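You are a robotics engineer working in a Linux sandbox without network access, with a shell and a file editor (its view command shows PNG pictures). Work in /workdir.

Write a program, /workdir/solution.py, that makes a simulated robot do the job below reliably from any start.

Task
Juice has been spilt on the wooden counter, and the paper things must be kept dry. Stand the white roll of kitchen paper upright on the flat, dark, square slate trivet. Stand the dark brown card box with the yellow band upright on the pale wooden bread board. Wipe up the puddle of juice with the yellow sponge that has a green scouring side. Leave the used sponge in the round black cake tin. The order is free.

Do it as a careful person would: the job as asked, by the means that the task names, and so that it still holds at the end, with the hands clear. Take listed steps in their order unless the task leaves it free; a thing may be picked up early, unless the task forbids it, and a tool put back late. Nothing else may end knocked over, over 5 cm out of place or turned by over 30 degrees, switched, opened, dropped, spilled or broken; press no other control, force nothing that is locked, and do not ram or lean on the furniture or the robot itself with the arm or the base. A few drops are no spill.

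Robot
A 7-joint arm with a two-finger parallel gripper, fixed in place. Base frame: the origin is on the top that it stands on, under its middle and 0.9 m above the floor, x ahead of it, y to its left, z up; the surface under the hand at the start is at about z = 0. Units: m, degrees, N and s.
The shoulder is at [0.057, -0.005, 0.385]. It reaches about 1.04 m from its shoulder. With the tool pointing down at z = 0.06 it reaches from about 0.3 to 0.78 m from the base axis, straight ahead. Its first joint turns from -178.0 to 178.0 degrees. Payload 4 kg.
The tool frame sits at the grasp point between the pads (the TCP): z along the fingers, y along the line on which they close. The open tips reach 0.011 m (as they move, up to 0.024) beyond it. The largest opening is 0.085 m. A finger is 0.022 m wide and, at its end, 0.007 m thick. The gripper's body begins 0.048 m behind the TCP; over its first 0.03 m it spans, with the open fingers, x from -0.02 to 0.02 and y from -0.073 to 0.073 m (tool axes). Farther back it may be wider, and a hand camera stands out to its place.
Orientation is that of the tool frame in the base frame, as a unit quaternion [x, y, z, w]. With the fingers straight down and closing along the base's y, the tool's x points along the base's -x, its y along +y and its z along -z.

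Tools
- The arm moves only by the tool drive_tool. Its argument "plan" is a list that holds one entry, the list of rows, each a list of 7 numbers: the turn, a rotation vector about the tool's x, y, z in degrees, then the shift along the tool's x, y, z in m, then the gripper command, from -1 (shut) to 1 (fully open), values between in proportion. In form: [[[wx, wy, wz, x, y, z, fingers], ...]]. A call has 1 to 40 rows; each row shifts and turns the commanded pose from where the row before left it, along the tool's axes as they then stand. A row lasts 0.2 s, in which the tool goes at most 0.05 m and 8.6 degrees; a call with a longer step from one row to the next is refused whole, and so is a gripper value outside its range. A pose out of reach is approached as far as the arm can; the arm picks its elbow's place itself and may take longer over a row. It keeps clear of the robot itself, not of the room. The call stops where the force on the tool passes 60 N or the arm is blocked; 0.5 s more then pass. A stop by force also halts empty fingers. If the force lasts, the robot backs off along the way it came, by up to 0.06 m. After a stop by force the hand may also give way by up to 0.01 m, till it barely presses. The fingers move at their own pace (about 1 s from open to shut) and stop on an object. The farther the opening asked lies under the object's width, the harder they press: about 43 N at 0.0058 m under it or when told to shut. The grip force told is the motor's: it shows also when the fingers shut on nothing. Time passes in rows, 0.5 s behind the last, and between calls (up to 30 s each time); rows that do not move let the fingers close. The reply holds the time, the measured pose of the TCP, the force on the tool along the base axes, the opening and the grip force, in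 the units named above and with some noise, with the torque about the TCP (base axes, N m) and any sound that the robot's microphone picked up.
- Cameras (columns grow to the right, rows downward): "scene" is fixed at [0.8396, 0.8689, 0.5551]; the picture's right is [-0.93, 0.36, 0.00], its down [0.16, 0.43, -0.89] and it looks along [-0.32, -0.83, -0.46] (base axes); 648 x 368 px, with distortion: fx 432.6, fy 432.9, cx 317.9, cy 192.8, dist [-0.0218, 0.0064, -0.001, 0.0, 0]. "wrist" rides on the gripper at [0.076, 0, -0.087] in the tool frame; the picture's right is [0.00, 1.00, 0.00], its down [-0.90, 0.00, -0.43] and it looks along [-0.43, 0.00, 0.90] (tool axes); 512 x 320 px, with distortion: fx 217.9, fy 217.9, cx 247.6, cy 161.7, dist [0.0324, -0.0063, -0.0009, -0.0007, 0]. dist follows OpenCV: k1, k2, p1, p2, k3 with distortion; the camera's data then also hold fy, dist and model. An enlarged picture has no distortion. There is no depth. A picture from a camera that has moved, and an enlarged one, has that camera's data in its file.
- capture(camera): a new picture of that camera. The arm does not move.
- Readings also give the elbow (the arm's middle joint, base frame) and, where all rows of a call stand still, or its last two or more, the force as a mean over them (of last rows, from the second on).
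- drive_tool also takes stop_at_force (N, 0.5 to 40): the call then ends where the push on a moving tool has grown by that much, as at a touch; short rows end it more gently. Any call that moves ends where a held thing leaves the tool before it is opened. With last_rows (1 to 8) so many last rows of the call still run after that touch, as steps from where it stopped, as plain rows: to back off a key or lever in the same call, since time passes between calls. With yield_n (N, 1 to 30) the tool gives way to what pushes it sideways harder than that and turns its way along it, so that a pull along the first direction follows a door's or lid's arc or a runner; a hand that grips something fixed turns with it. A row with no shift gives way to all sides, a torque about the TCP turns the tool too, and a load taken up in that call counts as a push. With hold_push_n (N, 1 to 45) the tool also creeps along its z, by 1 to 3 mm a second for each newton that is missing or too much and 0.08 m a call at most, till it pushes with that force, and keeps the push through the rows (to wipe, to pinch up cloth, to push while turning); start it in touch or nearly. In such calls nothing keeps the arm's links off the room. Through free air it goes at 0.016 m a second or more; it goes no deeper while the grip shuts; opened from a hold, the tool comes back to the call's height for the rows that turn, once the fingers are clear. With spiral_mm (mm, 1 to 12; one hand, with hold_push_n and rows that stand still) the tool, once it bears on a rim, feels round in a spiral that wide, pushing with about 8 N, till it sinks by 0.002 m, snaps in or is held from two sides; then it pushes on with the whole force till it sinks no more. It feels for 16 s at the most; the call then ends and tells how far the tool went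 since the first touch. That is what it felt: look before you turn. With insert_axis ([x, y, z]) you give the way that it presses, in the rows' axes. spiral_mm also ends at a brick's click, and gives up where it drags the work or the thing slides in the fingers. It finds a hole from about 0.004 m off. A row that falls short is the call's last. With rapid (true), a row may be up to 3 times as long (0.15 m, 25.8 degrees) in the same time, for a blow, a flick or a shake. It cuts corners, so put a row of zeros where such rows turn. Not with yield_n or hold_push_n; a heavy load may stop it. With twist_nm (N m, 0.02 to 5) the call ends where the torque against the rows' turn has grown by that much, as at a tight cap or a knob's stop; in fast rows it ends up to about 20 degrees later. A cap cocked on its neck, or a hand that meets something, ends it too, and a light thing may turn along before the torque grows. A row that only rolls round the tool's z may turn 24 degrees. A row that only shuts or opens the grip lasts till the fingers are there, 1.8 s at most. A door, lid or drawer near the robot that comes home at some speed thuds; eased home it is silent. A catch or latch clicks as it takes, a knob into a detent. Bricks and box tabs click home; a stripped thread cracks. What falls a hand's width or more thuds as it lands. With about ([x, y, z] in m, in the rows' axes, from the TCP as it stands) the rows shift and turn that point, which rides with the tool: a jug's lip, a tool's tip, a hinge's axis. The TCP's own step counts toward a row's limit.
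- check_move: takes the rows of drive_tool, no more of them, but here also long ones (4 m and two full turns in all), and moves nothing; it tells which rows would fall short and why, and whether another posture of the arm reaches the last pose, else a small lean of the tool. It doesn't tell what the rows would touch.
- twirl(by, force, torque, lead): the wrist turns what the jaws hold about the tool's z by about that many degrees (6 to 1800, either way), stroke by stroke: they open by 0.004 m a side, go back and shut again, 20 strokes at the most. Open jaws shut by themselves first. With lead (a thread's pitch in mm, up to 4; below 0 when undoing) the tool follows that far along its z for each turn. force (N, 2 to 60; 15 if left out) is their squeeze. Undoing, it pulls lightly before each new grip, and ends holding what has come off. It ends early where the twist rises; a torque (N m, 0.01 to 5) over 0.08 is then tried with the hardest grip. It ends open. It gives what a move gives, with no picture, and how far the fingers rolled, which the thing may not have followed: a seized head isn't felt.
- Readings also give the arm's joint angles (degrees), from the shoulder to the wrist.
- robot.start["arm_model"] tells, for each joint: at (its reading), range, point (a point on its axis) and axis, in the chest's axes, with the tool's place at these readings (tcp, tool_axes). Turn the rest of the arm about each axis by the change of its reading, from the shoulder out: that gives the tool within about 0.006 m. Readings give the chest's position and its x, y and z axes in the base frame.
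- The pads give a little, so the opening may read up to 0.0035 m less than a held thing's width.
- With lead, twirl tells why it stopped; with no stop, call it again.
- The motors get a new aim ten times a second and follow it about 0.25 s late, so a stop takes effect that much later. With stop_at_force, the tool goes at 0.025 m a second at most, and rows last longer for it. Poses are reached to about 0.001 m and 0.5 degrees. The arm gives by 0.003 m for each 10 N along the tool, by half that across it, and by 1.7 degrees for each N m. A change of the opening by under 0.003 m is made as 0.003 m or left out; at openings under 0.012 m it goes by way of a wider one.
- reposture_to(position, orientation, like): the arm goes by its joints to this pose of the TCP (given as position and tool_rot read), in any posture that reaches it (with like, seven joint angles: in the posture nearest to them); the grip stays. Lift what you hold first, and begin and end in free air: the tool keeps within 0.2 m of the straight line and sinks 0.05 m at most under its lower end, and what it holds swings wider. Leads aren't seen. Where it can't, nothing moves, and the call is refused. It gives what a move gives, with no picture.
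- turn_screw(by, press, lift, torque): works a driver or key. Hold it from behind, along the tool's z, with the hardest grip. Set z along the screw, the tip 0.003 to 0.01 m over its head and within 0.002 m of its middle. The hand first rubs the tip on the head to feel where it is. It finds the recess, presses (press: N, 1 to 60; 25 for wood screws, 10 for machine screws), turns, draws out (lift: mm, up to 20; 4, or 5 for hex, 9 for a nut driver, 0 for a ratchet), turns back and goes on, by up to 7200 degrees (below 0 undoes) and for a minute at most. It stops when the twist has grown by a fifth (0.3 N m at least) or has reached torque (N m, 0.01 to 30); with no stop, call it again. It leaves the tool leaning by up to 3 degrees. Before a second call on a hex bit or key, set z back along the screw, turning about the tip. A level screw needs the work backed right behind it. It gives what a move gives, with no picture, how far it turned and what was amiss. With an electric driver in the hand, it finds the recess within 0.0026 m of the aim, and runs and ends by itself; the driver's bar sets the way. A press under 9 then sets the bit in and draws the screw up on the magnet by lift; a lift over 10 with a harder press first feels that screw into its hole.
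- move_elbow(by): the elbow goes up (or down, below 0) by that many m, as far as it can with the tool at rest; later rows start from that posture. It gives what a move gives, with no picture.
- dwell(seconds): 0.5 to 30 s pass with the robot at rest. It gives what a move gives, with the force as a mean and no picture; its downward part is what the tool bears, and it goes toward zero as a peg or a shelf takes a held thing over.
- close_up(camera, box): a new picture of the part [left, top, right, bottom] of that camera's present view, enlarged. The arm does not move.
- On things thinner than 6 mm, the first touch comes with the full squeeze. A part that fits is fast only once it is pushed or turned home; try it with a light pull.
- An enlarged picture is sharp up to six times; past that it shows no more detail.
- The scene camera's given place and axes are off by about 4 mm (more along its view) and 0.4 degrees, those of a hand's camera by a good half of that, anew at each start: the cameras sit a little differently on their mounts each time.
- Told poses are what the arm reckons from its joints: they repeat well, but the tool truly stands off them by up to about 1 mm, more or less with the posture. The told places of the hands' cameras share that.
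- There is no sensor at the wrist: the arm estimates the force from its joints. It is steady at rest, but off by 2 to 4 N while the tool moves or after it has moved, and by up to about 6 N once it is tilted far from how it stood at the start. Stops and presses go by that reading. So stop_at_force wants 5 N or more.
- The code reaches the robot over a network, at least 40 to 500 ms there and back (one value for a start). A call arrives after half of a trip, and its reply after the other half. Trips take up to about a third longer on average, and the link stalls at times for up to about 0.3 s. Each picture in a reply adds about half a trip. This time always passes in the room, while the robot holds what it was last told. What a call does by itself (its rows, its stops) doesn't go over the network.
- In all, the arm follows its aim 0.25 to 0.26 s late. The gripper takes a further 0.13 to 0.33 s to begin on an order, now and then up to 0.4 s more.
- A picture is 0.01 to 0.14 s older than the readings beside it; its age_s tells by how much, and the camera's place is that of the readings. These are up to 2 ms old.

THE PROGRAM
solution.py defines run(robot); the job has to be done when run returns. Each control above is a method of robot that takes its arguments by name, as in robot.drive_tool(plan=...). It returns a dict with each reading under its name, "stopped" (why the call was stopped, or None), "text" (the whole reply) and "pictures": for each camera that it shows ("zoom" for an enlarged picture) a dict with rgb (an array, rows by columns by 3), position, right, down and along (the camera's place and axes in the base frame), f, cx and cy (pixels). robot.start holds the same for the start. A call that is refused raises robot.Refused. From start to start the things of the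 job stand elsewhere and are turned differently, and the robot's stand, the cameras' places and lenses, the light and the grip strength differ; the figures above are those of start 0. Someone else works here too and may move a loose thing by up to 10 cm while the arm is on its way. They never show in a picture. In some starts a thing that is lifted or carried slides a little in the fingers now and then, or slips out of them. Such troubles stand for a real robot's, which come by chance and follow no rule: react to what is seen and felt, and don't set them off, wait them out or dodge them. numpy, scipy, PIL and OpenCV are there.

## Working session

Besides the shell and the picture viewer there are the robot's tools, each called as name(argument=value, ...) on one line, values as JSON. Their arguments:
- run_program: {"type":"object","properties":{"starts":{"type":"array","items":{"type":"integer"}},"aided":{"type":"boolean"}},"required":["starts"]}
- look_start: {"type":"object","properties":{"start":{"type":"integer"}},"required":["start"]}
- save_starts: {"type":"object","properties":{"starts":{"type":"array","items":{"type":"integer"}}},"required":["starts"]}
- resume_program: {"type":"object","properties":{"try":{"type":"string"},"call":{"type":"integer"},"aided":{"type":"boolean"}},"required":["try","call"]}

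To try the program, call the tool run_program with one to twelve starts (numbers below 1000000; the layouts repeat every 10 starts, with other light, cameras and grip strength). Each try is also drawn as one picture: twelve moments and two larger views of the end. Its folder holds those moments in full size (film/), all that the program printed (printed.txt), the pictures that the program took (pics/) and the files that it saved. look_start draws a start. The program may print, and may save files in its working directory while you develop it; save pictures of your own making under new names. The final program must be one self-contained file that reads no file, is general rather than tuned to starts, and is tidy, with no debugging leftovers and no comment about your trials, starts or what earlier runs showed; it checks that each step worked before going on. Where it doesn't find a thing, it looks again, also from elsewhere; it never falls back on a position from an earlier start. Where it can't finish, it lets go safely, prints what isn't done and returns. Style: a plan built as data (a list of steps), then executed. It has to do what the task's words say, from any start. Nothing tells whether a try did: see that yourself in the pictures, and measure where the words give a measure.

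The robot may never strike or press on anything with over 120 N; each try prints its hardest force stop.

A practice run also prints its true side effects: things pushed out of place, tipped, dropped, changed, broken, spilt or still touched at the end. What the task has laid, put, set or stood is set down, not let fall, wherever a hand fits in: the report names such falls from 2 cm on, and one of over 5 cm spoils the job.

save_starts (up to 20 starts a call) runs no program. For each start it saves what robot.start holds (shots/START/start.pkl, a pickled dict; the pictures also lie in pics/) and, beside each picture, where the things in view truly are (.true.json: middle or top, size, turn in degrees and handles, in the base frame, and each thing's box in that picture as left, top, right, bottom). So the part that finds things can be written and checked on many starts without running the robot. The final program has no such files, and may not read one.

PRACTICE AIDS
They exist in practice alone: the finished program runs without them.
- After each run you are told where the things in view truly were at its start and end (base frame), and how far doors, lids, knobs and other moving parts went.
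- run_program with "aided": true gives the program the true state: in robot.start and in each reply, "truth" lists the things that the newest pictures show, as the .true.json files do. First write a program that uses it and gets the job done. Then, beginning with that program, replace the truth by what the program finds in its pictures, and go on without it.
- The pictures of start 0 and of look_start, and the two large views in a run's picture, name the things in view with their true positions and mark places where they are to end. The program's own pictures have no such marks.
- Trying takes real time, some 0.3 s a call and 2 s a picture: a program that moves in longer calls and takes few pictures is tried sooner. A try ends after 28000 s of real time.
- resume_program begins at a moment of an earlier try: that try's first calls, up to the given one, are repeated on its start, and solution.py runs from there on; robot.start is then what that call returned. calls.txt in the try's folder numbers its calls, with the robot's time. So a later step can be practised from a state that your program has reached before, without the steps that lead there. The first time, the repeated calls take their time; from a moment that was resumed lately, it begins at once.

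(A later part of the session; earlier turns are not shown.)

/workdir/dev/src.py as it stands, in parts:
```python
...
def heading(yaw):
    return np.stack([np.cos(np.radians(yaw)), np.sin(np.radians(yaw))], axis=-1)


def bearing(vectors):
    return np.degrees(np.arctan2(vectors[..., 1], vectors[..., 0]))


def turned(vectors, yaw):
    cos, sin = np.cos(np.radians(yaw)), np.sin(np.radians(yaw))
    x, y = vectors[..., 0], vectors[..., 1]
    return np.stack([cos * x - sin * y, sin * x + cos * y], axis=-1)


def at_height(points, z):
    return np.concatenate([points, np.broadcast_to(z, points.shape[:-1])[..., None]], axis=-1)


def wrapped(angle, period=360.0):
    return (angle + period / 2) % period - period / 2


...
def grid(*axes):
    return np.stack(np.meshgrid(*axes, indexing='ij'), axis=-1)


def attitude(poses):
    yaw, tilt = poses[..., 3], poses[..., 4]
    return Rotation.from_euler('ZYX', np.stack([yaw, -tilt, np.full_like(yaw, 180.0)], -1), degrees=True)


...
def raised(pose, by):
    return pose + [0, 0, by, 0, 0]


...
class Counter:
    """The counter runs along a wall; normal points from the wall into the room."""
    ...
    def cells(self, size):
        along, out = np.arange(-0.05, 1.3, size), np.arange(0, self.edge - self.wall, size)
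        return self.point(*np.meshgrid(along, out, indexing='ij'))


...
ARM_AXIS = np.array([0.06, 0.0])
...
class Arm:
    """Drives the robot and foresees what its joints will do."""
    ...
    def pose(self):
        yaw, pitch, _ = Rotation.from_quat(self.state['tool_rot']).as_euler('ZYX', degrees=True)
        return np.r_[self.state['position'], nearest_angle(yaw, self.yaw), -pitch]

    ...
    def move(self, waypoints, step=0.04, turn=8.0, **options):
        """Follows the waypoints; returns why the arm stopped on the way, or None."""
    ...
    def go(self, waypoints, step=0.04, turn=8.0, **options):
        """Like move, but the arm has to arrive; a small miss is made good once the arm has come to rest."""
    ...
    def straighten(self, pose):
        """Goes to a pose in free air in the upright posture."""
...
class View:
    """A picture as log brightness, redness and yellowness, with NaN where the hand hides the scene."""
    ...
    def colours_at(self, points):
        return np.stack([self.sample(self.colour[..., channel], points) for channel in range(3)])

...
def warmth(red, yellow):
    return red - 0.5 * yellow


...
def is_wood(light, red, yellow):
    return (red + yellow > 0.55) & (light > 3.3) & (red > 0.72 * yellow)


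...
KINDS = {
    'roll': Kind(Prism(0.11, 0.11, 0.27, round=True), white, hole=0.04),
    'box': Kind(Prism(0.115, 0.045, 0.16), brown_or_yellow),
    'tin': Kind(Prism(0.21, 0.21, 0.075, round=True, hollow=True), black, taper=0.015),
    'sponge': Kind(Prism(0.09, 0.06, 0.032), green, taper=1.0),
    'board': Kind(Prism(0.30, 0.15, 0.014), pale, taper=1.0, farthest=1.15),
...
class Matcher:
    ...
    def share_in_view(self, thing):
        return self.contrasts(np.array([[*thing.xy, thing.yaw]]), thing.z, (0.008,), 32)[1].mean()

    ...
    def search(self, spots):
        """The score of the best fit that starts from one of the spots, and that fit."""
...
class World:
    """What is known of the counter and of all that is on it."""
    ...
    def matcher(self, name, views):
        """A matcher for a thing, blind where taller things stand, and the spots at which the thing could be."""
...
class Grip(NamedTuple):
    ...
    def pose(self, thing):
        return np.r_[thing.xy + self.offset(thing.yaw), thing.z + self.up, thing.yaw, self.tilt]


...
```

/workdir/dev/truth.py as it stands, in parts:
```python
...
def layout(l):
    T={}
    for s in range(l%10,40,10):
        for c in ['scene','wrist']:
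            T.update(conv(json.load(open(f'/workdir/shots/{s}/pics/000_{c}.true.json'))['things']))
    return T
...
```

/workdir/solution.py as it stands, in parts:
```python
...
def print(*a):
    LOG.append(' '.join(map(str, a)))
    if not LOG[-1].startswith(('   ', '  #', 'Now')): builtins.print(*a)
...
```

View /workdir/dev/a.png

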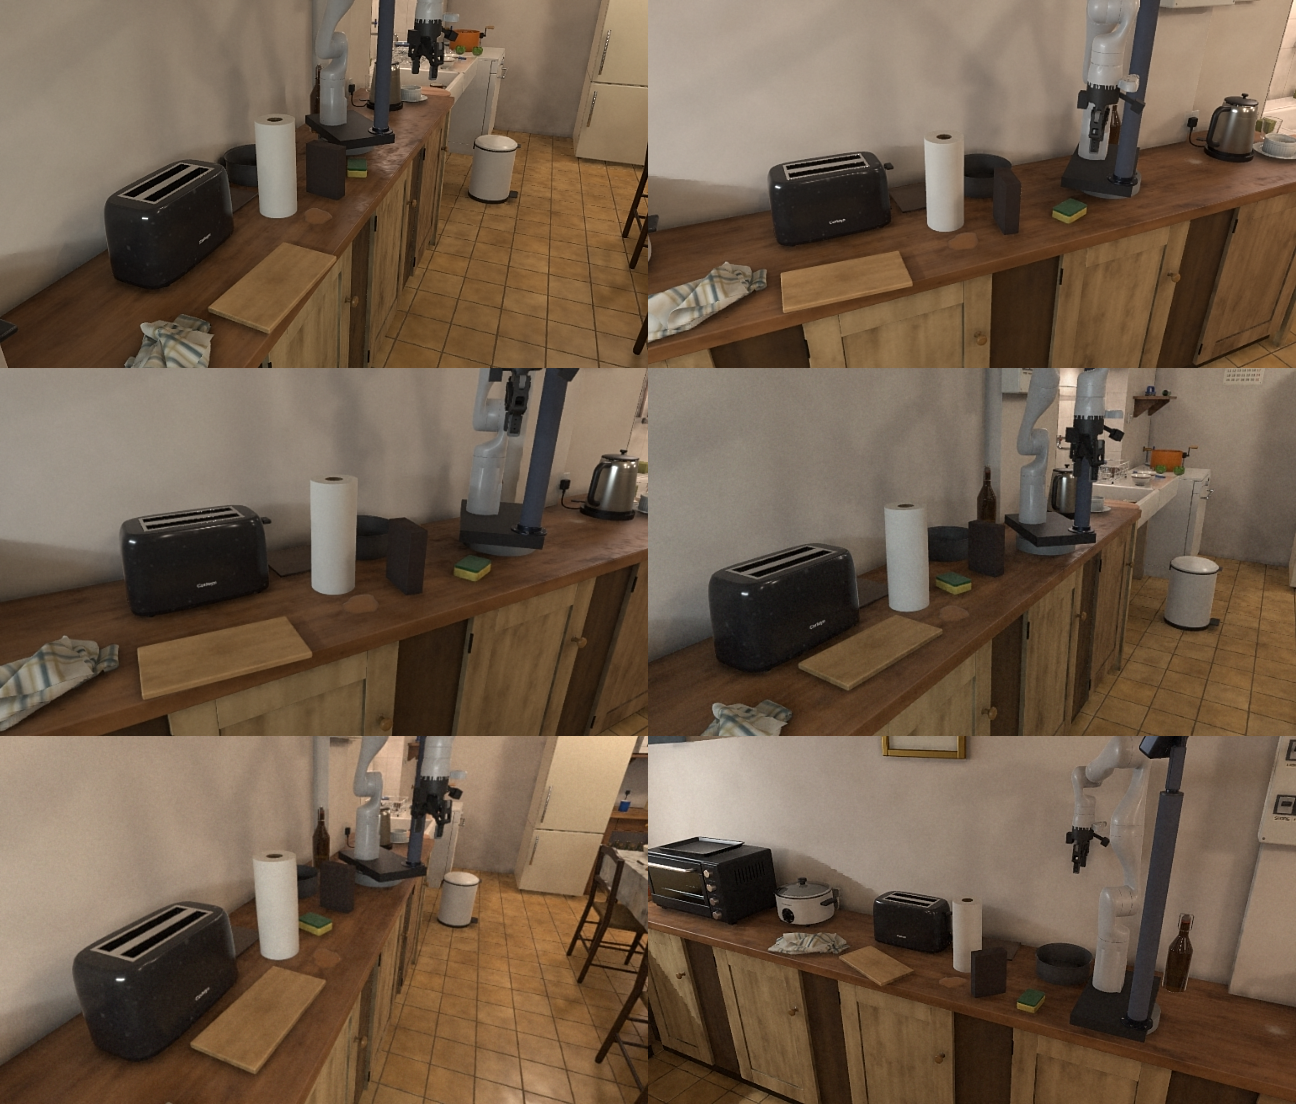

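```bash
cd /workdir && (cat dev/src.py; cat <<'E'

def run(robot):
    arm = Arm(robot)
    def at(az, r, z): return np.r_[ARM_AXIS + heading(az) * r, z, az, 0]
    arm.go([raised(arm.pose, 0.05)])
    arm.straighten(at(40, .45, .40))
    for r in (0.33, 0.4, 0.47, 0.58):
        for z in (0.33, 0.39, 0.46, 0.5):
            arm.go([at(40, r, z)])
            poses = np.array([at(a, r, z) for a in range(40, 116, 3)])
            frames = [Rotation.from_quat(arm.state['tool_rot']), *attitude(poses[1:])]
            rows = [np.r_[(old.inv() * new).as_rotvec(degrees=True), old.inv().apply(shift), 1].tolist()
                    for old, new, shift in zip(frames, frames[1:], np.diff(poses[:, :3], axis=0))]
            t = robot.check_move(plan=[rows])
            print(r, z, arm.state['elbow'], t['text'][:300].replace('\n', ' | '))
E
) > solution.py
```

```text
(no output)
```

run_program(starts=[8], aided=true)

```text
start 8: the program ran to its end; ended at 39 s after 34 calls; force stops 0; side effects: table sponge was laid on the spill, not wiped over it; picture: runs/020_start8/film.png
truly, at the start (base frame, m): kitchen roll middle [0.414, 0.44, 0.135], turned 137.0 degrees; trivet middle [0.559, 0.318, 0.004], turned -135.0 degrees; chicory box middle [0.245, 0.388, 0.08], turned -56.0 degrees; bread board middle [0.528, 0.797, 0.007], turned -139.0 degrees; sponge middle [0.079, 0.264, 0.016]; cake tin middle [0.403, 0.163, 0.038], turned -135.0 degrees; toaster cancel button middle [0.576, 0.477, 0.038], slid to -0.0 (shut 0.0, open 0.002); toaster browning dial middle [0.616, 0.432, 0.038], turned to 100.0 degrees (shut 0.0, open 250.0); toaster lever middle [0.693, 0.551, 0.125], slid to -0.0 (shut 0.0, open 0.076)
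truly, at the end (base frame, m): kitchen roll middle [0.414, 0.44, 0.135], turned 137.0 degrees; trivet middle [0.559, 0.318, 0.004], turned -135.0 degrees; chicory box middle [0.245, 0.388, 0.08], turned -56.0 degrees; bread board middle [0.528, 0.797, 0.007], turned -139.0 degrees; sponge middle [0.079, 0.264, 0.016]; cake tin middle [0.403, 0.163, 0.038], turned -135.0 degrees
truly, parts that move: toaster cancel button slides from 0 (shut) to 2 (open) mm: -0 at the start, -0 to -0 on the way, -0 at the end; toaster browning dial turns from 0 (shut) to 250 (open) degrees: 100 at the start, 100 to 100 on the way, 100 at the end; toaster lever slides from 0 (shut) to 76 (open) mm: -0 at the start, -0 to -0 on the way, -0 at the end
0.33 0.33 [0.1099, 0.0341, 0.801] every row is in reach
0.33 0.39 [0.088, 0.0159, 0.804] every row is in reach
0.33 0.46 [0.0779, 0.0081, 0.805] every row is in reach
0.33 0.5 [0.0759, 0.006, 0.8052] would fall short: row 25 (row 25: the arm would meet the robot's body; short by 0.017 m and 3.0 degrees; another posture of the arm reaches the last pose)
0.4 0.33 [0.1609, 0.073, 0.7871] every row is in reach
0.4 0.39 [0.1411, 0.057, 0.794] every row is in reach
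0.4 0.46 [0.1309, 0.049, 0.7968] every row is in reach
0.4 0.5 [0.132, 0.05, 0.7961] every row is in reach
0.47 0.33 [0.2041, 0.1119, 0.7641] every row is in reach
0.47 0.39 [0.1899, 0.099, 0.773] every row is in reach
0.47 0.46 [0.184, 0.0952, 0.7751] every row is in reach
0.47 0.5 [0.1862, 0.0958, 0.775] every row is in reach
0.58 0.33 [0.2751, 0.1682, 0.7052] every row is in reach
0.58 0.39 [0.2681, 0.1639, 0.712] every row is in reach
0.58 0.46 [0.2749, 0.1699, 0.704] every row is in reach
0.58 0.5 [0.2841, 0.1799, 0.692] every row is in reach
```

```bash
cd /workdir && (cat dev/src.py; cat <<'E'

def run(robot):
    arm = Arm(robot)
    def at(az, r, z): return np.r_[ARM_AXIS + heading(az) * r, z, az, 0]
    arm.go([raised(arm.pose, 0.05)])
    for r in (0.33, 0.4, 0.47, 0.58):
        for z in (0.33, 0.40, 0.47):
            arm.straighten(at(45, r, z))
            s = arm.move([at(a, r, z) for a in range(48, 100, 3)], step=0.02)
            print(r, z, 'az %.0f' % bearing(arm.pose[:2] - ARM_AXIS), arm.state['elbow'], arm.state['joint angles'], s)
            s = arm.move([at(a, r, z) for a in np.linspace(bearing(arm.pose[:2] - ARM_AXIS), 45, 10)])
            if s: print('back', s)
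E
) > solution.py
```

```text
(no output)
```

run_program(starts=[8], aided=true)

```text
start 8: the program ran to its end; ended at 174 s after 37 calls; force stops 0; side effects: table sponge was laid on the spill, not wiped over it; picture: runs/021_start8/film.png
truly, at the start (base frame, m): kitchen roll middle [0.414, 0.44, 0.135], turned 137.0 degrees; trivet middle [0.559, 0.318, 0.004], turned -135.0 degrees; chicory box middle [0.245, 0.388, 0.08], turned -56.0 degrees; bread board middle [0.528, 0.797, 0.007], turned -139.0 degrees; sponge middle [0.079, 0.264, 0.016]; cake tin middle [0.403, 0.163, 0.038], turned -135.0 degrees; toaster cancel button middle [0.576, 0.477, 0.038], slid to -0.0 (shut 0.0, open 0.002); toaster browning dial middle [0.616, 0.432, 0.038], turned to 100.0 degrees (shut 0.0, open 250.0); toaster lever middle [0.693, 0.551, 0.125], slid to -0.0 (shut 0.0, open 0.076)
truly, at the end (base frame, m): kitchen roll middle [0.414, 0.44, 0.135], turned 137.0 degrees; trivet middle [0.559, 0.318, 0.004], turned -135.0 degrees; chicory box middle [0.245, 0.388, 0.08], turned -56.0 degrees; bread board middle [0.528, 0.797, 0.007], turned -139.0 degrees; sponge middle [0.079, 0.264, 0.016]; cake tin middle [0.403, 0.163, 0.038], turned -135.0 degrees; toaster lever middle [0.693, 0.551, 0.125], slid to -0.0 (shut 0.0, open 0.076)
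truly, parts that move: toaster cancel button slides from 0 (shut) to 2 (open) mm: -0 at the start, -0 to -0 on the way, -0 at the end; toaster browning dial turns from 0 (shut) to 250 (open) degrees: 100 at the start, 100 to 100 on the way, 100 at the end; toaster lever slides from 0 (shut) to 76 (open) mm: -0 at the start, -0 to -0 on the way, -0 at the end
0.33 0.33 az 99 [0.0812, 0.065, 0.8002] [76.8, 9.7, -25.3, 112.0, 4.6, 59.2, -5.4] None
0.33 0.4 az 99 [0.0959, 0.041, 0.8022] [56.2, 8.0, -47.9, 102.0, 6.1, 73.0, -6.9] None
0.33 0.47 az 99 [0.1561, 0.0479, 0.792] [32.2, 15.6, -84.7, 91.1, 15.7, 87.6, -18.3] None
0.4 0.33 az 99 [0.089, 0.1319, 0.783] [80.2, 19.1, -25.4, 100.3, 9.6, 62.7, -9.5] None
0.4 0.4 az 99 [0.107, 0.1121, 0.788] [70.5, 17.3, -38.6, 91.5, 11.5, 75.4, -11.6] None
0.4 0.47 az 99 [0.12, 0.1041, 0.7881] [63.7, 17.2, -48.9, 80.2, 12.6, 88.3, -12.3] None
0.47 0.33 az 99 [0.0822, 0.1919, 0.759] [85.2, 27.6, -21.1, 87.0, 10.5, 67.7, -9.3] None
0.47 0.4 az 99 [0.0809, 0.172, 0.7678] [84.8, 24.6, -22.2, 78.5, 9.6, 78.9, -8.1] None
0.47 0.47 az 99 [0.0869, 0.1668, 0.7699] [82.9, 24.0, -27.3, 67.4, 11.2, 91.0, -9.0] None
0.58 0.33 az 99 [0.0562, 0.2769, 0.701] [92.1, 41.4, -14.5, 61.6, 9.9, 78.1, -6.3] None
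0.58 0.4 az 99 [0.0481, 0.2699, 0.707] [93.8, 40.1, -12.3, 50.1, 7.9, 90.3, -4.3] None
0.58 0.47 az 99 [0.037, 0.2801, 0.6981] [95.8, 42.0, -10.9, 33.6, 7.9, 105.0, -3.2] None
```

```bash
cd /workdir && cat dev/bench.py dev/lay.py dev/mv.py dev/slide.py dev/sc.py; ls runs | tr '\n' ' '
```

```text
"""first survey of each run: score at the true place, best score elsewhere, error"""
import sys,pickle,time; sys.path.insert(0,'dev')
import numpy as np, src as S, truth as TR
from slide import mkview
np.set_printoptions(precision=3,suppress=True,linewidth=200)
def first(d):
    V=pickle.load(open(d+'/survey.pkl','rb'))['views']; return [mkview(v) for v in V[1:6]]
if __name__=='__main__':
  for d in sys.argv[1:]:
    views=first(d); w=S.World(views); T=TR.layout(int(d.split('start')[1])); out=[]
    for k in S.KINDS:
        m,spots=w.matcher(k,views); m.expected=0.85; t=np.array([T[k][0],T[k][1],T[k][2]])
        st,f=m.fit(t); spots=spots[np.linalg.norm(spots-S.ARM_AXIS,axis=1)<S.KINDS[k].farthest]
        so,o=m.search(spots); sf,ff=m.search(spots[np.linalg.norm(spots-t[:2],axis=1)>0.09])
        if ff is not None and np.linalg.norm(ff.xy-t[:2])<0.025: sf=0
        e=np.linalg.norm(o.xy-t[:2])*1000
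        out.append('%s %.2f/%.2f %2.0f%s'%(k,st,sf,e,'!' if e>12 else ' ')); w.things[k]=f
    print(d[-11:].rjust(11),' '.join(out),flush=True)
"""tint layers of the first survey with the true outline: lay.py name run [run...]"""
import sys,pickle; sys.path.insert(0,'dev')
import numpy as np, cv2, src as S, truth as TR
from bench import first
name=sys.argv[1]; rows=[]
for d in sys.argv[2:]:
    views=first(d); w=S.World(views); T=TR.layout(int(d.split('start')[1]))
    w.things={k:S.KINDS[k].shape.at(T[k][:2],T[k][2]) for k in S.KINDS}
    m,_=w.matcher(name,views); a=[];b=[]
    for v,l in m.layers:
        im=np.dstack([np.nan_to_num(l,nan=0)*255]*3).astype(np.uint8); im[np.isnan(l)]=(90,0,0)
        c=cv2.findContours(v.covered([w.things[name].skin()]).astype(np.uint8),0,1)[0]; cv2.drawContours(im,c,-1,(0,0,255),1)
        b.append(cv2.resize(im,(384,240))); a.append(cv2.resize(v.camera['rgb'][:,:,::-1],(384,240)))
    rows+=[np.hstack(a),np.hstack(b)]
cv2.imwrite('dev/a.png',np.vstack(rows))
import pickle,cv2,numpy as np,sys
ims=[]
for a in sys.argv[1:]:
    if not a.isdigit(): D=pickle.load(open(a+'/survey.pkl','rb')); r=a; continue
    v=D['views'][int(a)]; c=cv2.resize(v['pic']['rgb'][:,:,::-1],(640,400)); cv2.putText(c,r[-10:]+' '+a,(5,395),0,0.6,(0,255,0),1); ims.append(c)
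while len(ims)%3: ims.append(ims[0]*0)
cv2.imwrite('dev/a.png',np.vstack([np.hstack(ims[i:i+3]) for i in range(0,len(ims),3)]))
import sys,pickle,glob,time; sys.path.insert(0,'dev')
import numpy as np, src as S, truth as TR
from scipy.spatial.transform import Rotation as Rot
np.set_printoptions(precision=3,suppress=True,linewidth=200)
def mkview(v,load=None):
    st=v['st']; hulls=S.finger_hulls(st['opening'])+([load.points(0.005)] if load else [])
    return S.View(v['pic'],[Rot.from_quat(st['tool_rot']).apply(h)+st['position'] for h in hulls])
def pose_of(st):
    y,p,_=Rot.from_quat(st['tool_rot']).as_euler('ZYX',degrees=True); return np.r_[st['position'],y,-p]
def wood_of(V):
    return S.World([mkview(v) for v in V[1:6]]).wood
if __name__=='__main__':
  for d in sys.argv[1:]:
    R=pickle.load(open(d+'/survey.pkl','rb')); V=R['views']; wood=wood_of(V)
    for i,v in enumerate(V):
        if not v['load']: continue
        load=S.Load(v['load'][0],S.Grip(*v['load'][1])); pose=pose_of(v['st']); t=time.time()
        m=S.Matcher(S.KINDS[load.name],[mkview(v)],wood,[]); m.expected=0.3
        th=load.standing(pose,pose[2]-load.grip.up)
        nud=S.grid(np.arange(-4,5)*0.002,np.arange(-3,4)*0.0015).reshape(-1,2)
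        places=S.at_height(th.xy+S.turned(nud,th.yaw),th.yaw)
        slides=np.arange(-0.006,0.04,0.002); sc=np.array([m.rate(places,th.z-s,(0.001,0.002),48).max() for s in slides])
        T=TR.conv(v['truth'] or []).get(load.name)
        print(d[-10:],i,load.name,load.grip.tilt,'slide %.0f'%(slides[sc.argmax()]*1000),'true',T and round((th.z-(T[3]-th.height/2))*1000),T and T[4],'share %.2f'%m.share_in_view(th),(sc*100).round().astype(int),'%.2f'%(time.time()-t))
import sys,re,collections,numpy as np
D=collections.defaultdict(list)
for d in sys.argv[1:]:
    pic=''
    for l in open(d+'/log.txt'):
        m=re.search(r'picture (\d+)',l)
        if m: pic=m.group(1)
        m=re.match(r'\s+locate (\S+) ([\d.-]+) \(([\d.]+)\) (.*)',l)
        if m: D[m.group(1)].append((float(m.group(2)),float(m.group(3)),d.split('/')[-1]+':'+pic,m.group(4)))
for k in sorted(D):
    v=sorted(D[k]); print(k,len(v),'pct',np.percentile([x[0] for x in v],[0,5,25,50]).round(2))
    for x in v[:4]:
        if x[0]<0.62: print('     ',x)
002_start0 003_start0 003_start5 003_start7 003_start8 003_start9 004_start0 005_start0 006_start0 007_start0 008_start0 009_start0 011_start6 012_start0 012_start1 012_start2 012_start3 012_start4 012_start5 012_start7 012_start8 012_start9 013_start1 013_start2 013_start5 013_start7 013_start8 013_start9 014_start10 014_start13 014_start14 014_start16 014_start17 014_start18 014_start2 014_start9 015_start40 015_start41 015_start42 015_start43 015_start44 015_start45 015_start46 015_start47 015_start48 015_start49 016_start50 016_start51 016_start52 016_start53 016_start54 016_start55 016_start56 016_start57 016_start58 016_start59 017_start20 017_start21 017_start22 017_start25 017_start27 017_start29 020_start8 021_start8 
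```

```bash
cd /workdir && cat > /tmp/sb.py <<'E'
import sys,os,pickle; sys.path.insert(0,'dev')
import numpy as np, src as S, truth as TR, cv2
np.set_printoptions(precision=3,suppress=True,linewidth=200)
S.debug=lambda *a:None
L=[]
for s in sorted(map(int,os.listdir('shots'))):
    st=pickle.load(open(f'shots/{s}/start.pkl','rb')); l=s%10
    T=TR.layout(l); a,d=TR.WALL[l]; n=S.heading(a+90.); w=S.World.__new__(S.World); w.counter=S.Counter(n,-d,0.535-d)
    w.cells=w.counter.cells(.01); w.things={k:S.KINDS[k].shape.at(T[k][:2],T[k][2]) for k in S.KINDS}
    v=S.View(st['pictures']['scene'])
    c=v.colours_at(S.at_height(w.cells.reshape(-1,2),0.)); w.wood=np.median(c[:,S.is_wood(*c)],axis=1)
    t=w.things['board']; m,spots=w.matcher('board',[v]); m.expected=max(.6,m.share_in_view(t))
    sc,f=m.search(spots[np.linalg.norm(spots-t.xy,axis=-1)<.13])
    P=S.at_height(t.xy+S.turned(S.grid(np.linspace(-.13,.13,20),np.linspace(-.06,.06,10)).reshape(-1,2),t.yaw),.014)
    col=v.colours_at(P).T-w.wood
    print(s,'%.2f'%sc,'share %.2f'%m.expected,None if f is None else ((f.xy-t.xy)*1000).round(),None if f is None else round(S.wrapped(f.yaw-t.yaw,180)),'col',np.nanmedian(col,0),'warm %.3f'%np.nanmedian(S.warmth(col[:,1],col[:,2])),'wood',w.wood)
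E
python /tmp/sb.py
```

```text
0 0.99 share 1.00 [ 3. 10.] 0 col [ 0.575 -0.097  0.012] warm -0.102 wood [3.947 0.379 0.443]
1 0.99 share 1.00 [5. 6.] -1 col [ 0.586 -0.098  0.019] warm -0.106 wood [3.781 0.39  0.449]
2 1.00 share 1.00 [2. 2.] 0 col [ 0.531 -0.107 -0.01 ] warm -0.101 wood [3.892 0.385 0.466]
3 0.97 share 1.00 [5. 6.] 0 col [ 0.58  -0.107 -0.012] warm -0.100 wood [3.86  0.383 0.44 ]
4 0.89 share 1.00 [7. 4.] 0 col [ 0.452 -0.086  0.03 ] warm -0.102 wood [3.902 0.366 0.407]
5 0.63 share 1.00 [-4.  2.] 0 col [ 0.418 -0.073  0.027] warm -0.085 wood [4.053 0.332 0.371]
6 0.92 share 1.00 [ 4. -5.] 0 col [ 0.516 -0.105  0.006] warm -0.108 wood [3.738 0.384 0.441]
7 0.79 share 1.00 [-5.  4.] -1 col [ 0.558 -0.091  0.03 ] warm -0.107 wood [3.925 0.343 0.41 ]
8 0.81 share 1.00 [ 7. 15.] -1 col [ 0.536 -0.094 -0.009] warm -0.090 wood [4.075 0.377 0.401]
9 1.00 share 1.00 [9. 5.] 1 col [ 0.538 -0.093  0.023] warm -0.105 wood [3.993 0.38  0.408]
10 0.74 share 1.00 [ 32. -10.] 0 col [ 0.488 -0.075  0.015] warm -0.081 wood [3.974 0.322 0.383]
11 0.72 share 1.00 [-1. -6.] -1 col [ 0.555 -0.091  0.027] warm -0.105 wood [3.901 0.381 0.414]
12 0.99 share 1.00 [-1. -3.] 0 col [ 0.5   -0.103  0.002] warm -0.102 wood [3.837 0.354 0.425]
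13 0.91 share 1.00 [21. -8.] -1 col [ 0.548 -0.099 -0.006] warm -0.094 wood [3.949 0.36  0.411]
14 0.95 share 1.00 [13.  0.] -1 col [ 0.55  -0.098  0.013] warm -0.105 wood [3.949 0.35  0.432]
15 0.60 share 1.00 [-7.  5.] 0 col [ 0.382 -0.07   0.026] warm -0.081 wood [4.179 0.294 0.36 ]
16 0.75 share 1.00 [  0. -10.] 1 col [ 0.461 -0.087  0.04 ] warm -0.107 wood [3.779 0.346 0.405]
17 0.79 share 1.00 [-0. -1.] -1 col [ 0.497 -0.087  0.048] warm -0.110 wood [3.863 0.36  0.431]
18 0.96 share 1.00 [-4. 10.] 0 col [ 0.622 -0.102  0.008] warm -0.106 wood [3.817 0.381 0.466]
19 1.00 share 1.00 [3. 2.] 1 col [ 0.526 -0.095  0.025] warm -0.107 wood [3.902 0.355 0.428]
20 0.70 share 1.00 [-4.  9.] 0 col [ 0.514 -0.074  0.011] warm -0.077 wood [4.094 0.306 0.353]
21 0.95 share 1.00 [10. -9.] -1 col [ 0.569 -0.117 -0.038] warm -0.097 wood [3.953 0.379 0.417]
22 1.00 share 1.00 [-10.   4.] 0 col [ 0.513 -0.105 -0.003] warm -0.104 wood [3.959 0.404 0.463]
23 0.91 share 1.00 [ 0. 10.] -1 col [ 0.579 -0.09   0.012] warm -0.096 wood [4.026 0.384 0.41 ]
24 0.90 share 1.00 [-3. 13.] -1 col [ 0.545 -0.096  0.024] warm -0.107 wood [3.799 0.381 0.431]
25 0.86 share 1.00 [-0.  9.] 0 col [ 0.545 -0.101  0.002] warm -0.102 wood [3.97  0.395 0.43 ]
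26 0.99 share 1.00 [-4.  7.] 0 col [ 0.536 -0.099  0.011] warm -0.103 wood [3.985 0.391 0.436]
27 0.94 share 1.00 [ 1. -0.] -1 col [ 0.553 -0.105  0.01 ] warm -0.110 wood [3.766 0.373 0.438]
28 0.49 share 1.00 [28. -2.] 0 col [ 0.607 -0.104 -0.025] warm -0.091 wood [3.95  0.348 0.405]
29 1.00 share 1.00 [ 5. -2.] 1 col [ 0.494 -0.093  0.027] warm -0.106 wood [3.936 0.314 0.387]
30 0.01 share 1.00 [-78.  28.] 42 col [ 0.304 -0.04  -0.001] warm -0.041 wood [4.344 0.302 0.337]
31 0.91 share 1.00 [-2.  7.] 0 col [ 0.619 -0.093  0.033] warm -0.108 wood [3.907 0.295 0.388]
32 1.00 share 1.00 [-7. 11.] 1 col [ 0.523 -0.105 -0.002] warm -0.104 wood [3.899 0.39  0.453]
33 0.92 share 1.00 [-23.  17.] -1 col [ 0.574 -0.104 -0.003] warm -0.102 wood [3.838 0.357 0.418]
34 0.80 share 1.00 [-8.  5.] -1 col [ 0.531 -0.102  0.01 ] warm -0.106 wood [3.886 0.36  0.409]
35 1.00 share 1.00 [-6. 12.] 0 col [ 0.53  -0.1    0.007] warm -0.104 wood [3.944 0.379 0.426]
36 0.97 share 1.00 [ 5. -7.] 0 col [ 0.485 -0.101  0.002] warm -0.102 wood [3.957 0.379 0.417]
37 0.88 share 1.00 [ 1. -1.] -1 col [ 0.553 -0.103  0.012] warm -0.109 wood [3.928 0.382 0.46 ]
38 0.72 share 1.00 [-2. 19.] 0 col [ 0.574 -0.091  0.03 ] warm -0.105 wood [3.818 0.335 0.393]
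39 1.00 share 1.00 [ -6. -12.] 0 col [ 0.526 -0.088  0.032] warm -0.104 wood [4.004 0.41  0.437]
100 0.73 share 1.00 [-1.  8.] 0 col [ 0.546 -0.078  0.049] warm -0.102 wood [3.779 0.306 0.39 ]
101 1.00 share 1.00 [4. 3.] -1 col [ 0.586 -0.1    0.011] warm -0.106 wood [3.752 0.403 0.451]
102 0.99 share 1.00 [-0. -1.] 0 col [ 0.491 -0.097  0.005] warm -0.099 wood [4.054 0.419 0.47 ]
103 0.89 share 1.00 [-9. 17.] -1 col [ 0.58  -0.094  0.004] warm -0.095 wood [3.852 0.417 0.455]
104 0.71 share 1.00 [8. 1.] -1 col [ 0.536 -0.088  0.031] warm -0.103 wood [3.819 0.362 0.427]
105 0.99 share 1.00 [-16.  14.] 0 col [ 0.526 -0.114 -0.024] warm -0.099 wood [4.013 0.387 0.45 ]
106 0.72 share 1.00 [ 2. -9.] 2 col [ 0.448 -0.078  0.043] warm -0.101 wood [3.959 0.365 0.394]
107 0.84 share 1.00 [-4. -2.] -1 col [ 0.554 -0.096  0.022] warm -0.108 wood [3.916 0.409 0.444]
108 0.99 share 1.00 [14. 22.] 0 col [ 0.529 -0.083  0.032] warm -0.097 wood [3.952 0.394 0.437]
109 1.00 share 1.00 [-3. -0.] 0 col [ 0.494 -0.085  0.04 ] warm -0.104 wood [3.882 0.406 0.424]
112 0.98 share 1.00 [ 2. 12.] 0 col [ 0.513 -0.105 -0.001] warm -0.105 wood [3.86  0.363 0.433]
115 0.97 share 1.00 [-8. 10.] 0 col [ 0.507 -0.115 -0.02 ] warm -0.105 wood [3.877 0.43  0.468]
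117 0.85 share 1.00 [3. 6.] -1 col [ 0.475 -0.075  0.059] warm -0.104 wood [3.997 0.33  0.397]
118 0.98 share 1.00 [-4. -3.] -1 col [ 0.591 -0.119 -0.047] warm -0.094 wood [3.895 0.383 0.479]
119 0.99 share 1.00 [12.  3.] 0 col [ 0.501 -0.074  0.051] warm -0.098 wood [4.046 0.379 0.407]
122 1.00 share 1.00 [1. 7.] 0 col [ 0.521 -0.103  0.003] warm -0.104 wood [3.81  0.341 0.436]
125 0.99 share 1.00 [-2.  9.] 0 col [ 0.531 -0.104 -0.001] warm -0.103 wood [3.882 0.426 0.469]
127 0.95 share 1.00 [-5.  2.] 0 col [ 0.528 -0.098  0.019] warm -0.107 wood [3.858 0.376 0.435]
128 0.66 share 1.00 [12. -7.] 1 col [ 0.549 -0.09   0.026] warm -0.103 wood [3.926 0.37  0.417]
132 1.00 share 1.00 [ 1. 16.] 0 col [ 0.516 -0.105 -0.005] warm -0.101 wood [3.923 0.383 0.443]
135 0.99 share 1.00 [-1.  7.] -1 col [ 0.534 -0.101  0.003] warm -0.103 wood [3.887 0.366 0.427]
138 0.94 share 1.00 [3. 1.] 1 col [ 0.542 -0.085  0.025] warm -0.098 wood [3.946 0.381 0.445]
142 1.00 share 1.00 [-7. 16.] 0 col [ 0.475 -0.087  0.03 ] warm -0.100 wood [4.061 0.336 0.398]
145 0.90 share 1.00 [-35.   9.] 1 col [ 0.512 -0.113 -0.022] warm -0.102 wood [3.929 0.392 0.441]
148 0.66 share 1.00 [3. 8.] 0 col [ 0.587 -0.098  0.016] warm -0.106 wood [4.043 0.391 0.427]
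152 0.94 share 1.00 [ 1. 13.] 0 col [ 0.465 -0.091  0.02 ] warm -0.100 wood [3.931 0.357 0.4  ]
155 0.98 share 1.00 [2. 2.] 0 col [ 0.506 -0.097  0.01 ] warm -0.101 wood [3.95  0.402 0.438]
158 0.66 share 1.00 [-5. -3.] 0 col [ 0.555 -0.076  0.051] warm -0.101 wood [3.877 0.41  0.437]
162 0.84 share 1.00 [10. -5.] 1 col [ 0.466 -0.081  0.048] warm -0.103 wood [3.889 0.322 0.367]
165 0.61 share 1.00 [11.  8.] 0 col [ 0.484 -0.091  0.017] warm -0.099 wood [4.147 0.335 0.361]
168 0.91 share 1.00 [7. 1.] -1 col [ 0.574 -0.109 -0.031] warm -0.092 wood [4.006 0.36  0.418]
172 1.00 share 1.00 [-12.   5.] 0 col [ 0.481 -0.1    0.012] warm -0.105 wood [3.928 0.371 0.423]
175 0.79 share 1.00 [-23.  21.] 1 col [ 0.492 -0.084  0.034] warm -0.099 wood [3.896 0.362 0.428]
178 0.76 share 1.00 [38. 12.] 1 col [ 0.554 -0.117 -0.049] warm -0.093 wood [4.011 0.397 0.468]
182 1.00 share 1.00 [ 2. -4.] 0 col [ 0.51  -0.103  0.002] warm -0.103 wood [3.942 0.344 0.424]
185 0.78 share 1.00 [-5. 11.] 0 col [ 0.552 -0.104 -0.006] warm -0.101 wood [3.874 0.413 0.47 ]
188 0.65 share 1.00 [-8.  9.] 1 col [ 0.53  -0.069  0.07 ] warm -0.102 wood [3.977 0.376 0.396]
192 0.98 share 1.00 [1. 2.] 0 col [ 0.482 -0.093  0.029] warm -0.106 wood [3.956 0.293 0.359]
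195 0.68 share 1.00 [ 9. -3.] 1 col [ 0.461 -0.079  0.039] warm -0.096 wood [4.162 0.385 0.409]
198 0.99 share 1.00 [10. 13.] 1 col [ 0.56  -0.119 -0.049] warm -0.094 wood [3.968 0.382 0.458]
```

```bash
cd /workdir && cat > /tmp/sq.py <<'E'
import sys,re
for d in sys.argv[2:]:
    sup=sys.argv[1]; key={'tin':'leave the sponge','board':'stand the box','trivet':'stand the kitchen'}[sup]; on=False; out=[]; pic=None
    for l in open(d+'/log.txt'):
        if l.startswith('Now'): on=key in l; out.append('|') if on else None
        m=re.search(r'picture (\d+)',l)
        if m: pic=m.group(1)
        if on:
            m=re.match(r'\s+locate %s(\?+) ([\d.-]+) \(([\d.]+)\)'%sup,l)
            if m and m.group(1)=='?': out.append('%s:%s(%s)'%(pic,m.group(2),m.group(3)))
            if l.strip().startswith('touch'): out.append('T@%s'%pic)
    print(d[-11:],' '.join(out))
E
python /tmp/sq.py tin runs/015* runs/016* runs/017*; python /tmp/sq.py trivet runs/016* runs/017*;  python /tmp/sq.py board runs/016* runs/017*
```

```text
015_start40 | 33:0.66(0.28) 34:1.00(0.25) 35:0.71(0.50) T@35
015_start41 | 39:0.70(0.38) 40:0.62(0.41) 41:0.89(0.47) T@41
015_start42 | 33:0.81(0.38) 34:0.63(0.34) 35:0.68(0.41) 36:0.89(0.50) T@36
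015_start43 | 51:0.70(0.41) 52:0.70(0.53) 53:0.73(0.56) 54:0.85(0.50) T@54
015_start44 | 34:0.79(0.25) 35:1.00(0.28) 36:0.71(0.47) T@36
015_start45 | T@43 | 57:1.00(0.50) T@57
015_start46 | 34:0.88(0.25) 35:0.72(0.47) T@35
015_start47 | 43:0.90(0.31) 44:1.00(0.28) 45:0.75(0.47) T@45
015_start48 | 52:0.69(0.50) T@52
015_start49 | 44:0.74(0.47) 45:0.72(0.41) 46:0.94(0.50) T@46
016_start50 | 33:0.92(0.25) 34:0.92(0.25) 35:0.71(0.47) T@35
016_start51 | 32:0.76(0.38) 33:0.68(0.41) 34:0.96(0.47) T@34
016_start52 | 33:0.92(0.38) 34:0.82(0.34) 35:0.69(0.41) 36:0.99(0.50) T@36
016_start53 | 43:0.66(0.41) 44:0.70(0.50) 45:0.49(0.56) 46:0.70(0.50) T@46
016_start54 | 34:0.95(0.25) 35:1.00(0.28) 36:0.90(0.47) T@36
016_start55 | 42:0.88(0.62) 43:0.92(0.41) 44:0.91(0.38) 45:0.87(0.50) T@45
016_start56 | 34:0.88(0.25) 35:0.86(0.50) T@35
016_start57 | 34:0.99(0.28) 35:1.00(0.28) 36:0.88(0.44) T@36
016_start58 | 45:0.91(0.50) T@45
016_start59 | 48:0.99(0.41) 49:0.84(0.41) 50:1.00(0.50) T@50
017_start20 | 51:0.09(0.31) 52:0.33(0.38) 53:0.05(0.41) T@53 T@53 | | | | |
017_start21 | 66:0.52(0.50) 67:-0.04(0.47) 68:-0.03(0.41) 69:0.06(0.50) T@69 T@69 | | | | |
017_start22 | 44:0.07(0.47) 45:0.09(0.31) 46:0.99(0.38) 47:0.80(0.41) 48:1.00(0.47) T@48
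017_start25 
017_start27 | 57:0.00(0.25) 58:0.00(0.25) 59:0.10(0.47) T@59 T@59 | | | | |
017_start29 | 64:0.84(0.41) 65:0.47(0.53) 66:0.17(0.50) T@66
016_start50 | 8:1.00(0.50) T@8
016_start51 | 6:1.00(0.31) 7:1.00(0.28) 8:0.99(0.56) T@8
016_start52 | 8:1.00(0.47) T@8
016_start53 | 8:1.00(0.50) T@8
016_start54 | 6:1.00(0.38) 8:1.00(0.50) T@8
016_start55 | 8:0.98(0.44) T@8
016_start56 | 6:1.00(0.38) 8:1.00(0.53) T@8
016_start57 | 8:0.97(0.47) T@8
016_start58 | 6:0.88(0.25) 8:1.00(0.47) T@8
016_start59 | 8:0.98(0.47) T@8
017_start20 | 8:0.17(0.47) T@8 | 15:1.00(0.53) T@15
017_start21 | 6:1.00(0.59) 7:1.00(0.31) 9:0.32(0.47) T@9 | 15:0.99(0.62) 16:0.99(0.47) T@16
017_start22 | 6:1.00(0.28) 8:0.00(0.25) 9:0.00(0.50) T@9 | 16:1.00(0.47) T@16
017_start25 
017_start27 | 6:0.94(0.41) 8:0.06(0.50) T@8 | 15:0.99(0.47) T@15
017_start29 | 6:1.00(0.31) 9:0.22(0.56) T@9 | 16:1.00(0.47) T@16
016_start50 | 18:0.99(0.38) 19:0.86(0.53) 20:0.51(0.38) T@21
016_start51 | 18:0.94(0.59) 19:0.83(0.47) T@20
016_start52 | 17:0.85(0.28) 18:1.00(0.47) 20:0.92(0.41) T@22
016_start53 | T@18 24:0.92(0.44) 27:0.87(0.47) 28:0.92(0.47) 29:0.81(0.28) T@30
016_start54 | 19:0.98(0.59) 20:1.00(0.53) 21:0.83(0.47) T@22
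016_start55 | T@17 23:0.96(0.25) 26:0.89(0.28) 27:0.96(0.66) 28:0.73(0.41) T@29
016_start56 | 20:0.75(0.28) T@21
016_start57 | 19:0.87(0.25) 20:0.89(0.38) 21:0.78(0.38) T@22
016_start58 | T@18 24:0.94(0.25) 28:0.85(0.34) 29:0.72(0.34) T@30
016_start59 | T@19 25:0.99(0.31) T@28 | 34:1.00(0.53) T@36 | 56:1.00(0.47) 59:1.00(0.34) 60:1.00(0.38) T@61
017_start20 | 25:0.00(0.31) 26:-0.00(0.47) 27:0.02(0.53) 28:0.00(0.34) T@29 | 35:0.83(0.53) T@38
017_start21 | T@28 34:0.91(0.38) 37:0.04(0.28) 38:0.89(0.38) 39:0.50(0.50) T@40 |
017_start22 | T@30
017_start25 
017_start27 | T@27 33:0.51(0.75) 36:0.12(0.53) 37:0.66(0.69) 38:0.77(0.28) T@39 | | | |
017_start29 | T@28 34:0.89(0.31) 37:0.03(0.28) 39:0.61(0.62) 40:1.00(0.50) T@40 | 46:0.95(0.62) 49:1.00(0.38) 50:1.00(0.34) T@51
```

```bash
cd /workdir && grep -n "locate box " runs/017*/log.txt | cut -c1-130 | head -70; python dev/sc.py runs/015* runs/016*
```

```text
runs/017_start20/log.txt:15:    locate box 0.88 (0.85) [ 0.25   0.151  0.    89.203]
runs/017_start20/log.txt:78:    locate box 0.89 (1.00) [ 0.25   0.151  0.    89.203]
runs/017_start20/log.txt:126:    locate box 0.89 (1.00) [ 0.25   0.151  0.    89.203]
runs/017_start20/log.txt:207:    locate box 0.91 (1.00) [ 0.707  0.126  0.014 11.495]
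runs/017_start20/log.txt:254:    locate box 0.82 (1.00) [ 0.775  0.167  0.014 16.313]
runs/017_start20/log.txt:340:    locate box 0.81 (1.00) [ 0.775  0.167  0.014 16.313]
runs/017_start20/log.txt:360:    locate box 0.78 (1.00) [ 0.776  0.169  0.014 16.313]
runs/017_start20/log.txt:387:    locate box 0.85 (1.00) [ 0.775  0.167  0.014 16.213]
runs/017_start20/log.txt:406:    locate box 0.76 (1.00) [ 0.775  0.17   0.014 12.527]
runs/017_start20/log.txt:433:    locate box 0.84 (1.00) [ 0.776  0.167  0.014 16.313]
runs/017_start20/log.txt:452:    locate box 0.79 (1.00) [ 0.776  0.169  0.014 17.011]
runs/017_start20/log.txt:479:    locate box 0.85 (1.00) [ 0.775  0.168  0.014 16.313]
runs/017_start20/log.txt:498:    locate box 0.77 (1.00) [ 0.776  0.169  0.014 13.687]
runs/017_start20/log.txt:526:    locate box 0.86 (1.00) [ 0.775  0.167  0.014 16.213]
runs/017_start20/log.txt:545:    locate box 0.78 (1.00) [ 0.776  0.169  0.014 13.224]
runs/017_start20/log.txt:572:    locate box 0.84 (1.00) [ 0.775  0.168  0.014 16.213]
runs/017_start20/log.txt:591:    locate box 0.80 (1.00) [ 0.776  0.169  0.014 16.213]
runs/017_start21/log.txt:16:    locate box 0.93 (0.85) [ 0.458 -0.133  0.    91.495]
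runs/017_start21/log.txt:80:    locate box 0.90 (1.00) [ 0.459 -0.133  0.    92.057]
runs/017_start21/log.txt:129:    locate box 0.89 (1.00) [ 0.459 -0.133  0.    92.989]
runs/017_start21/log.txt:228:    locate box 0.85 (1.00) [ 0.552 -0.072  0.    -8.271]
runs/017_start21/log.txt:291:    locate box 0.48 (1.00) [ 0.948  0.08   0.014 19.302]
runs/017_start21/log.txt:292:    locate box 0.39 (0.85) [ 0.878  0.061  0.014 10.797]
runs/017_start21/log.txt:310:    locate box 0.37 (0.85) [0.911 0.068 0.014 3.324]
runs/017_start21/log.txt:335:    locate box 0.44 (0.85) [ 0.618 -0.209  0.008 -1.26 ]
runs/017_start21/log.txt:354:    locate box 0.39 (0.85) [ 0.903  0.065  0.014 10.   ]
runs/017_start21/log.txt:448:    locate box 0.49 (0.85) [  0.617  -0.209   0.008 177.573]
runs/017_start21/log.txt:468:    locate box 0.39 (0.85) [ 0.598 -0.208  0.008  1.829]
runs/017_start21/log.txt:495:    locate box 0.44 (0.85) [  0.618  -0.209   0.008 179.666]
runs/017_start21/log.txt:513:    locate box 0.57 (0.85) [0.943 0.069 0.014 4.121]
runs/017_start21/log.txt:540:    locate box 0.53 (1.00) [0.942 0.069 0.014 4.818]
runs/017_start21/log.txt:558:    locate box 0.62 (1.00) [0.949 0.069 0.014 4.484]
runs/017_start21/log.txt:586:    locate box 0.53 (1.00) [0.948 0.069 0.014 5.182]
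runs/017_start21/log.txt:605:    locate box 0.59 (1.00) [0.949 0.069 0.014 4.484]
runs/017_start21/log.txt:633:    locate box 0.57 (1.00) [0.943 0.069 0.014 5.516]
runs/017_start21/log.txt:652:    locate box 0.64 (1.00) [0.949 0.07  0.014 4.484]
runs/017_start21/log.txt:680:    locate box 0.57 (1.00) [0.949 0.071 0.014 6.213]
runs/017_start21/log.txt:699:    locate box 0.64 (1.00) [0.95  0.07  0.014 3.787]
runs/017_start22/log.txt:15:    locate box 0.94 (0.85) [  0.294   0.225   0.    122.989]
runs/017_start22/log.txt:91:    locate box 0.93 (1.00) [  0.294   0.225   0.    122.989]
runs/017_start22/log.txt:141:    locate box 0.92 (1.00) [  0.294   0.225   0.    123.224]
runs/017_start22/log.txt:227:    locate box 0.86 (1.00) [ 0.594  0.633  0.014 50.797]
runs/017_start22/log.txt:322:    locate box 0.89 (1.00) [ 0.596  0.636  0.014 50.797]
runs/017_start27/log.txt:16:    locate box 0.83 (0.85) [  0.318  -0.069   0.    117.011]
runs/017_start27/log.txt:83:    locate box 0.84 (1.00) [  0.318  -0.069   0.    116.313]
runs/017_start27/log.txt:135:    locate box 0.85 (1.00) [  0.318  -0.069   0.    117.011]
runs/017_start27/log.txt:217:    locate box 0.83 (1.00) [  0.612  -0.072   0.    170.   ]
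runs/017_start27/log.txt:283:    locate box 0.55 (1.00) [ 1.032  0.065  0.014 11.495]
runs/017_start27/log.txt:318:    locate box 0.60 (1.00) [ 1.03   0.065  0.014 11.495]
runs/017_start27/log.txt:399:    locate box 0.47 (1.00) [1.023 0.063 0.014 5.182]
runs/017_start27/log.txt:400:    locate box 0.49 (0.85) [ 0.754 -0.209  0.008 -0.797]
runs/017_start27/log.txt:420:    locate box 0.45 (0.85) [ 0.691 -0.207  0.008  0.   ]
runs/017_start27/log.txt:448:    locate box 0.46 (0.85) [ 0.692 -0.208  0.008  0.698]
runs/017_start27/log.txt:467:    locate box 0.49 (0.85) [ 0.655 -0.241  0.008 87.808]
runs/017_start27/log.txt:495:    locate box 0.51 (0.85) [ 0.75  -0.208  0.008  3.922]
runs/017_start27/log.txt:514:    locate box 0.57 (0.69) [ 0.75  -0.207  0.008  2.527]
runs/017_start27/log.txt:542:    locate box 0.63 (0.66) [ 0.692 -0.208  0.008  0.   ]
runs/017_start27/log.txt:561:    locate box 0.60 (0.66) [ 0.691 -0.208  0.008 -0.698]
runs/017_start27/log.txt:588:    locate box 0.66 (0.66) [ 0.691 -0.209  0.008  0.334]
runs/017_start27/log.txt:606:    locate box 0.66 (0.66) [ 0.656 -0.244  0.008 88.505]
runs/017_start27/log.txt:633:    locate box 0.66 (0.60) [ 0.751 -0.209  0.008 -1.495]
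runs/017_start27/log.txt:652:    locate box 0.60 (0.69) [ 0.655 -0.244  0.008 88.505]
runs/017_start27/log.txt:681:    locate box 0.72 (0.60) [ 0.655 -0.246  0.008 88.171]
runs/017_start27/log.txt:700:    locate box 0.64 (0.60) [ 0.656 -0.244  0.008 90.   ]
runs/017_start27/log.txt:728:    locate box 0.68 (0.60) [ 0.657 -0.244  0.008 88.406]
runs/017_start27/log.txt:747:    locate box 0.66 (0.60) [ 0.656 -0.244  0.008 90.   ]
runs/017_start27/log.txt:775:    locate box 0.64 (0.60) [ 0.692 -0.209  0.008  0.235]
runs/017_start27/log.txt:794:    locate box 0.61 (0.66) [ 0.656 -0.244  0.008 88.505]
runs/017_start27/log.txt:821:    locate box 0.70 (0.60) [ 0.692 -0.209  0.008  0.235]
runs/017_start27/log.txt:840:    locate box 0.63 (0.66) [ 0.656 -0.243  0.008 88.171]
board 97 pct [0.38 0.5  0.64 0.82]
      (0.38, 0.85, '015_start45:48', '[ 0.6    0.721  0.    38.014]')
      (0.41, 0.78, '015_start45:48', '[ 0.6    0.721  0.    38.014]')
      (0.43, 0.85, '015_start45:52', '[ 0.6    0.72   0.    37.708]')
      (0.48, 0.85, '015_start45:62', '[ 0.6    0.723  0.    37.976]')
board? 110 pct [0.1  0.43 0.77 0.9 ]
      (0.1, 0.38, '015_start45:30', '[ 0.599  0.733  0.    36.524]')
      (0.11, 0.28, '015_start48:36', '[ 0.53   0.802  0.    42.597]')
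      (0.12, 0.28, '015_start47:30', '[  1.06    0.056   0.    168.625]')
      (0.28, 0.47, '015_start41:25', '[0.954 0.069 0.    1.184]')
board?? 26 pct [0.25 0.26 0.33 0.44]
      (0.25, 0.34, '015_start40:20', '[  0.707   0.244   0.    107.135]')
      (0.26, 0.28, '015_start46:19', '[ 0.749  0.049  0.    67.991]')
      (0.27, 0.44, '015_start43:36', '[ 0.863  0.113  0.    86.303]')
      (0.29, 0.28, '015_start48:36', '[  0.447   0.86    0.    136.295]')
box 98 pct [0.53 0.65 0.78 0.86]
      (0.53, 0.85, '015_start40:5', '[  0.22    0.203   0.    163.687]')
      (0.56, 0.88, '015_start40:13', '[ 0.253  0.154  0.    89.203]')
box? 89 pct [0.12 0.49 0.81 0.92]
      (0.12, 1.0, '015_start49:8', '[ 0.461 -0.302  0.    27.345]')
      (0.17, 0.38, '015_start41:6', '[ 0.464 -0.124  0.    91.729]')
      (0.39, 0.38, '016_start51:6', '[ 0.459 -0.127  0.    92.989]')
      (0.42, 0.44, '015_start41:12', '[ 0.465 -0.126  0.    88.74 ]')
box?? 17 pct [0.51 0.53 0.57 0.7 ]
      (0.51, 0.38, '015_start41:6', '[  0.342  -0.08    0.004 143.687]')
      (0.54, 0.44, '015_start41:12', '[  0.34   -0.078   0.004 145.979]')
      (0.55, 1.0, '015_start48:22', '[  0.242   0.39    0.    125.182]')
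      (0.56, 0.75, '015_start45:8', '[  0.567   0.151   0.    166.313]')
roll 96 pct [0.72 0.75 0.76 0.78]
roll? 21 pct [0.96 0.96 0.98 0.99]
sponge 96 pct [0.85 0.96 1.   1.  ]
sponge? 70 pct [0.73 0.97 1.   1.  ]
tin 96 pct [0.58 0.62 0.68 0.76]
      (0.58, 1.0, '015_start42:13', '[ 0.378 -0.003  0.     0.   ]')
      (0.61, 1.0, '015_start45:48', '[0.396 0.051 0.    0.   ]')
tin? 163 pct [0.49 0.66 0.78 0.89]
      (0.49, 0.56, '016_start53:45', '[ 0.267 -0.191  0.     0.   ]')
      (0.5, 0.25, '015_start47:25', '[ 0.505 -0.267  0.     0.   ]')
      (0.5, 0.44, '015_start45:8', '[0.399 0.062 0.    0.   ]')
      (0.55, 0.66, '015_start45:6', '[0.396 0.059 0.    0.   ]')
tin?? 34 pct [0.22 0.32 0.46 0.56]
      (0.22, 0.25, '015_start47:25', '[ 0.51  -0.289  0.     0.   ]')
      (0.31, 0.28, '015_start40:33', '[ 0.309 -0.158  0.     0.   ]')
      (0.32, 0.41, '015_start41:40', '[ 0.283 -0.137  0.     0.   ]')
      (0.34, 0.31, '015_start47:18', '[ 0.501 -0.256  0.     0.   ]')
trivet 96 pct [0.83 0.86 0.92 0.99]
trivet? 168 pct [0.1  0.4  0.84 0.97]
      (0.1, 0.31, '016_start58:45', '[ 0.558  0.317  0.    42.45 ]')
      (0.3, 0.47, '016_start50:35', '[ 0.514 -0.173  0.     0.067]')
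      (0.34, 0.53, '015_start46:35', '[ 0.636 -0.217  0.     4.044]')
      (0.35, 0.31, '015_start48:52', '[ 0.557  0.314  0.    40.   ]')
trivet?? 28 pct [0.19 0.23 0.29 0.42]
      (0.19, 0.25, '015_start48:22', '[ 0.555  0.324  0.    44.294]')
      (0.23, 0.31, '015_start48:52', '[ 0.538  0.264  0.    43.933]')
      (0.23, 0.47, '016_start50:35', '[ 0.395 -0.188  0.    54.944]')
      (0.26, 0.31, '016_start58:45', '[ 0.515  0.242  0.    42.811]')
```

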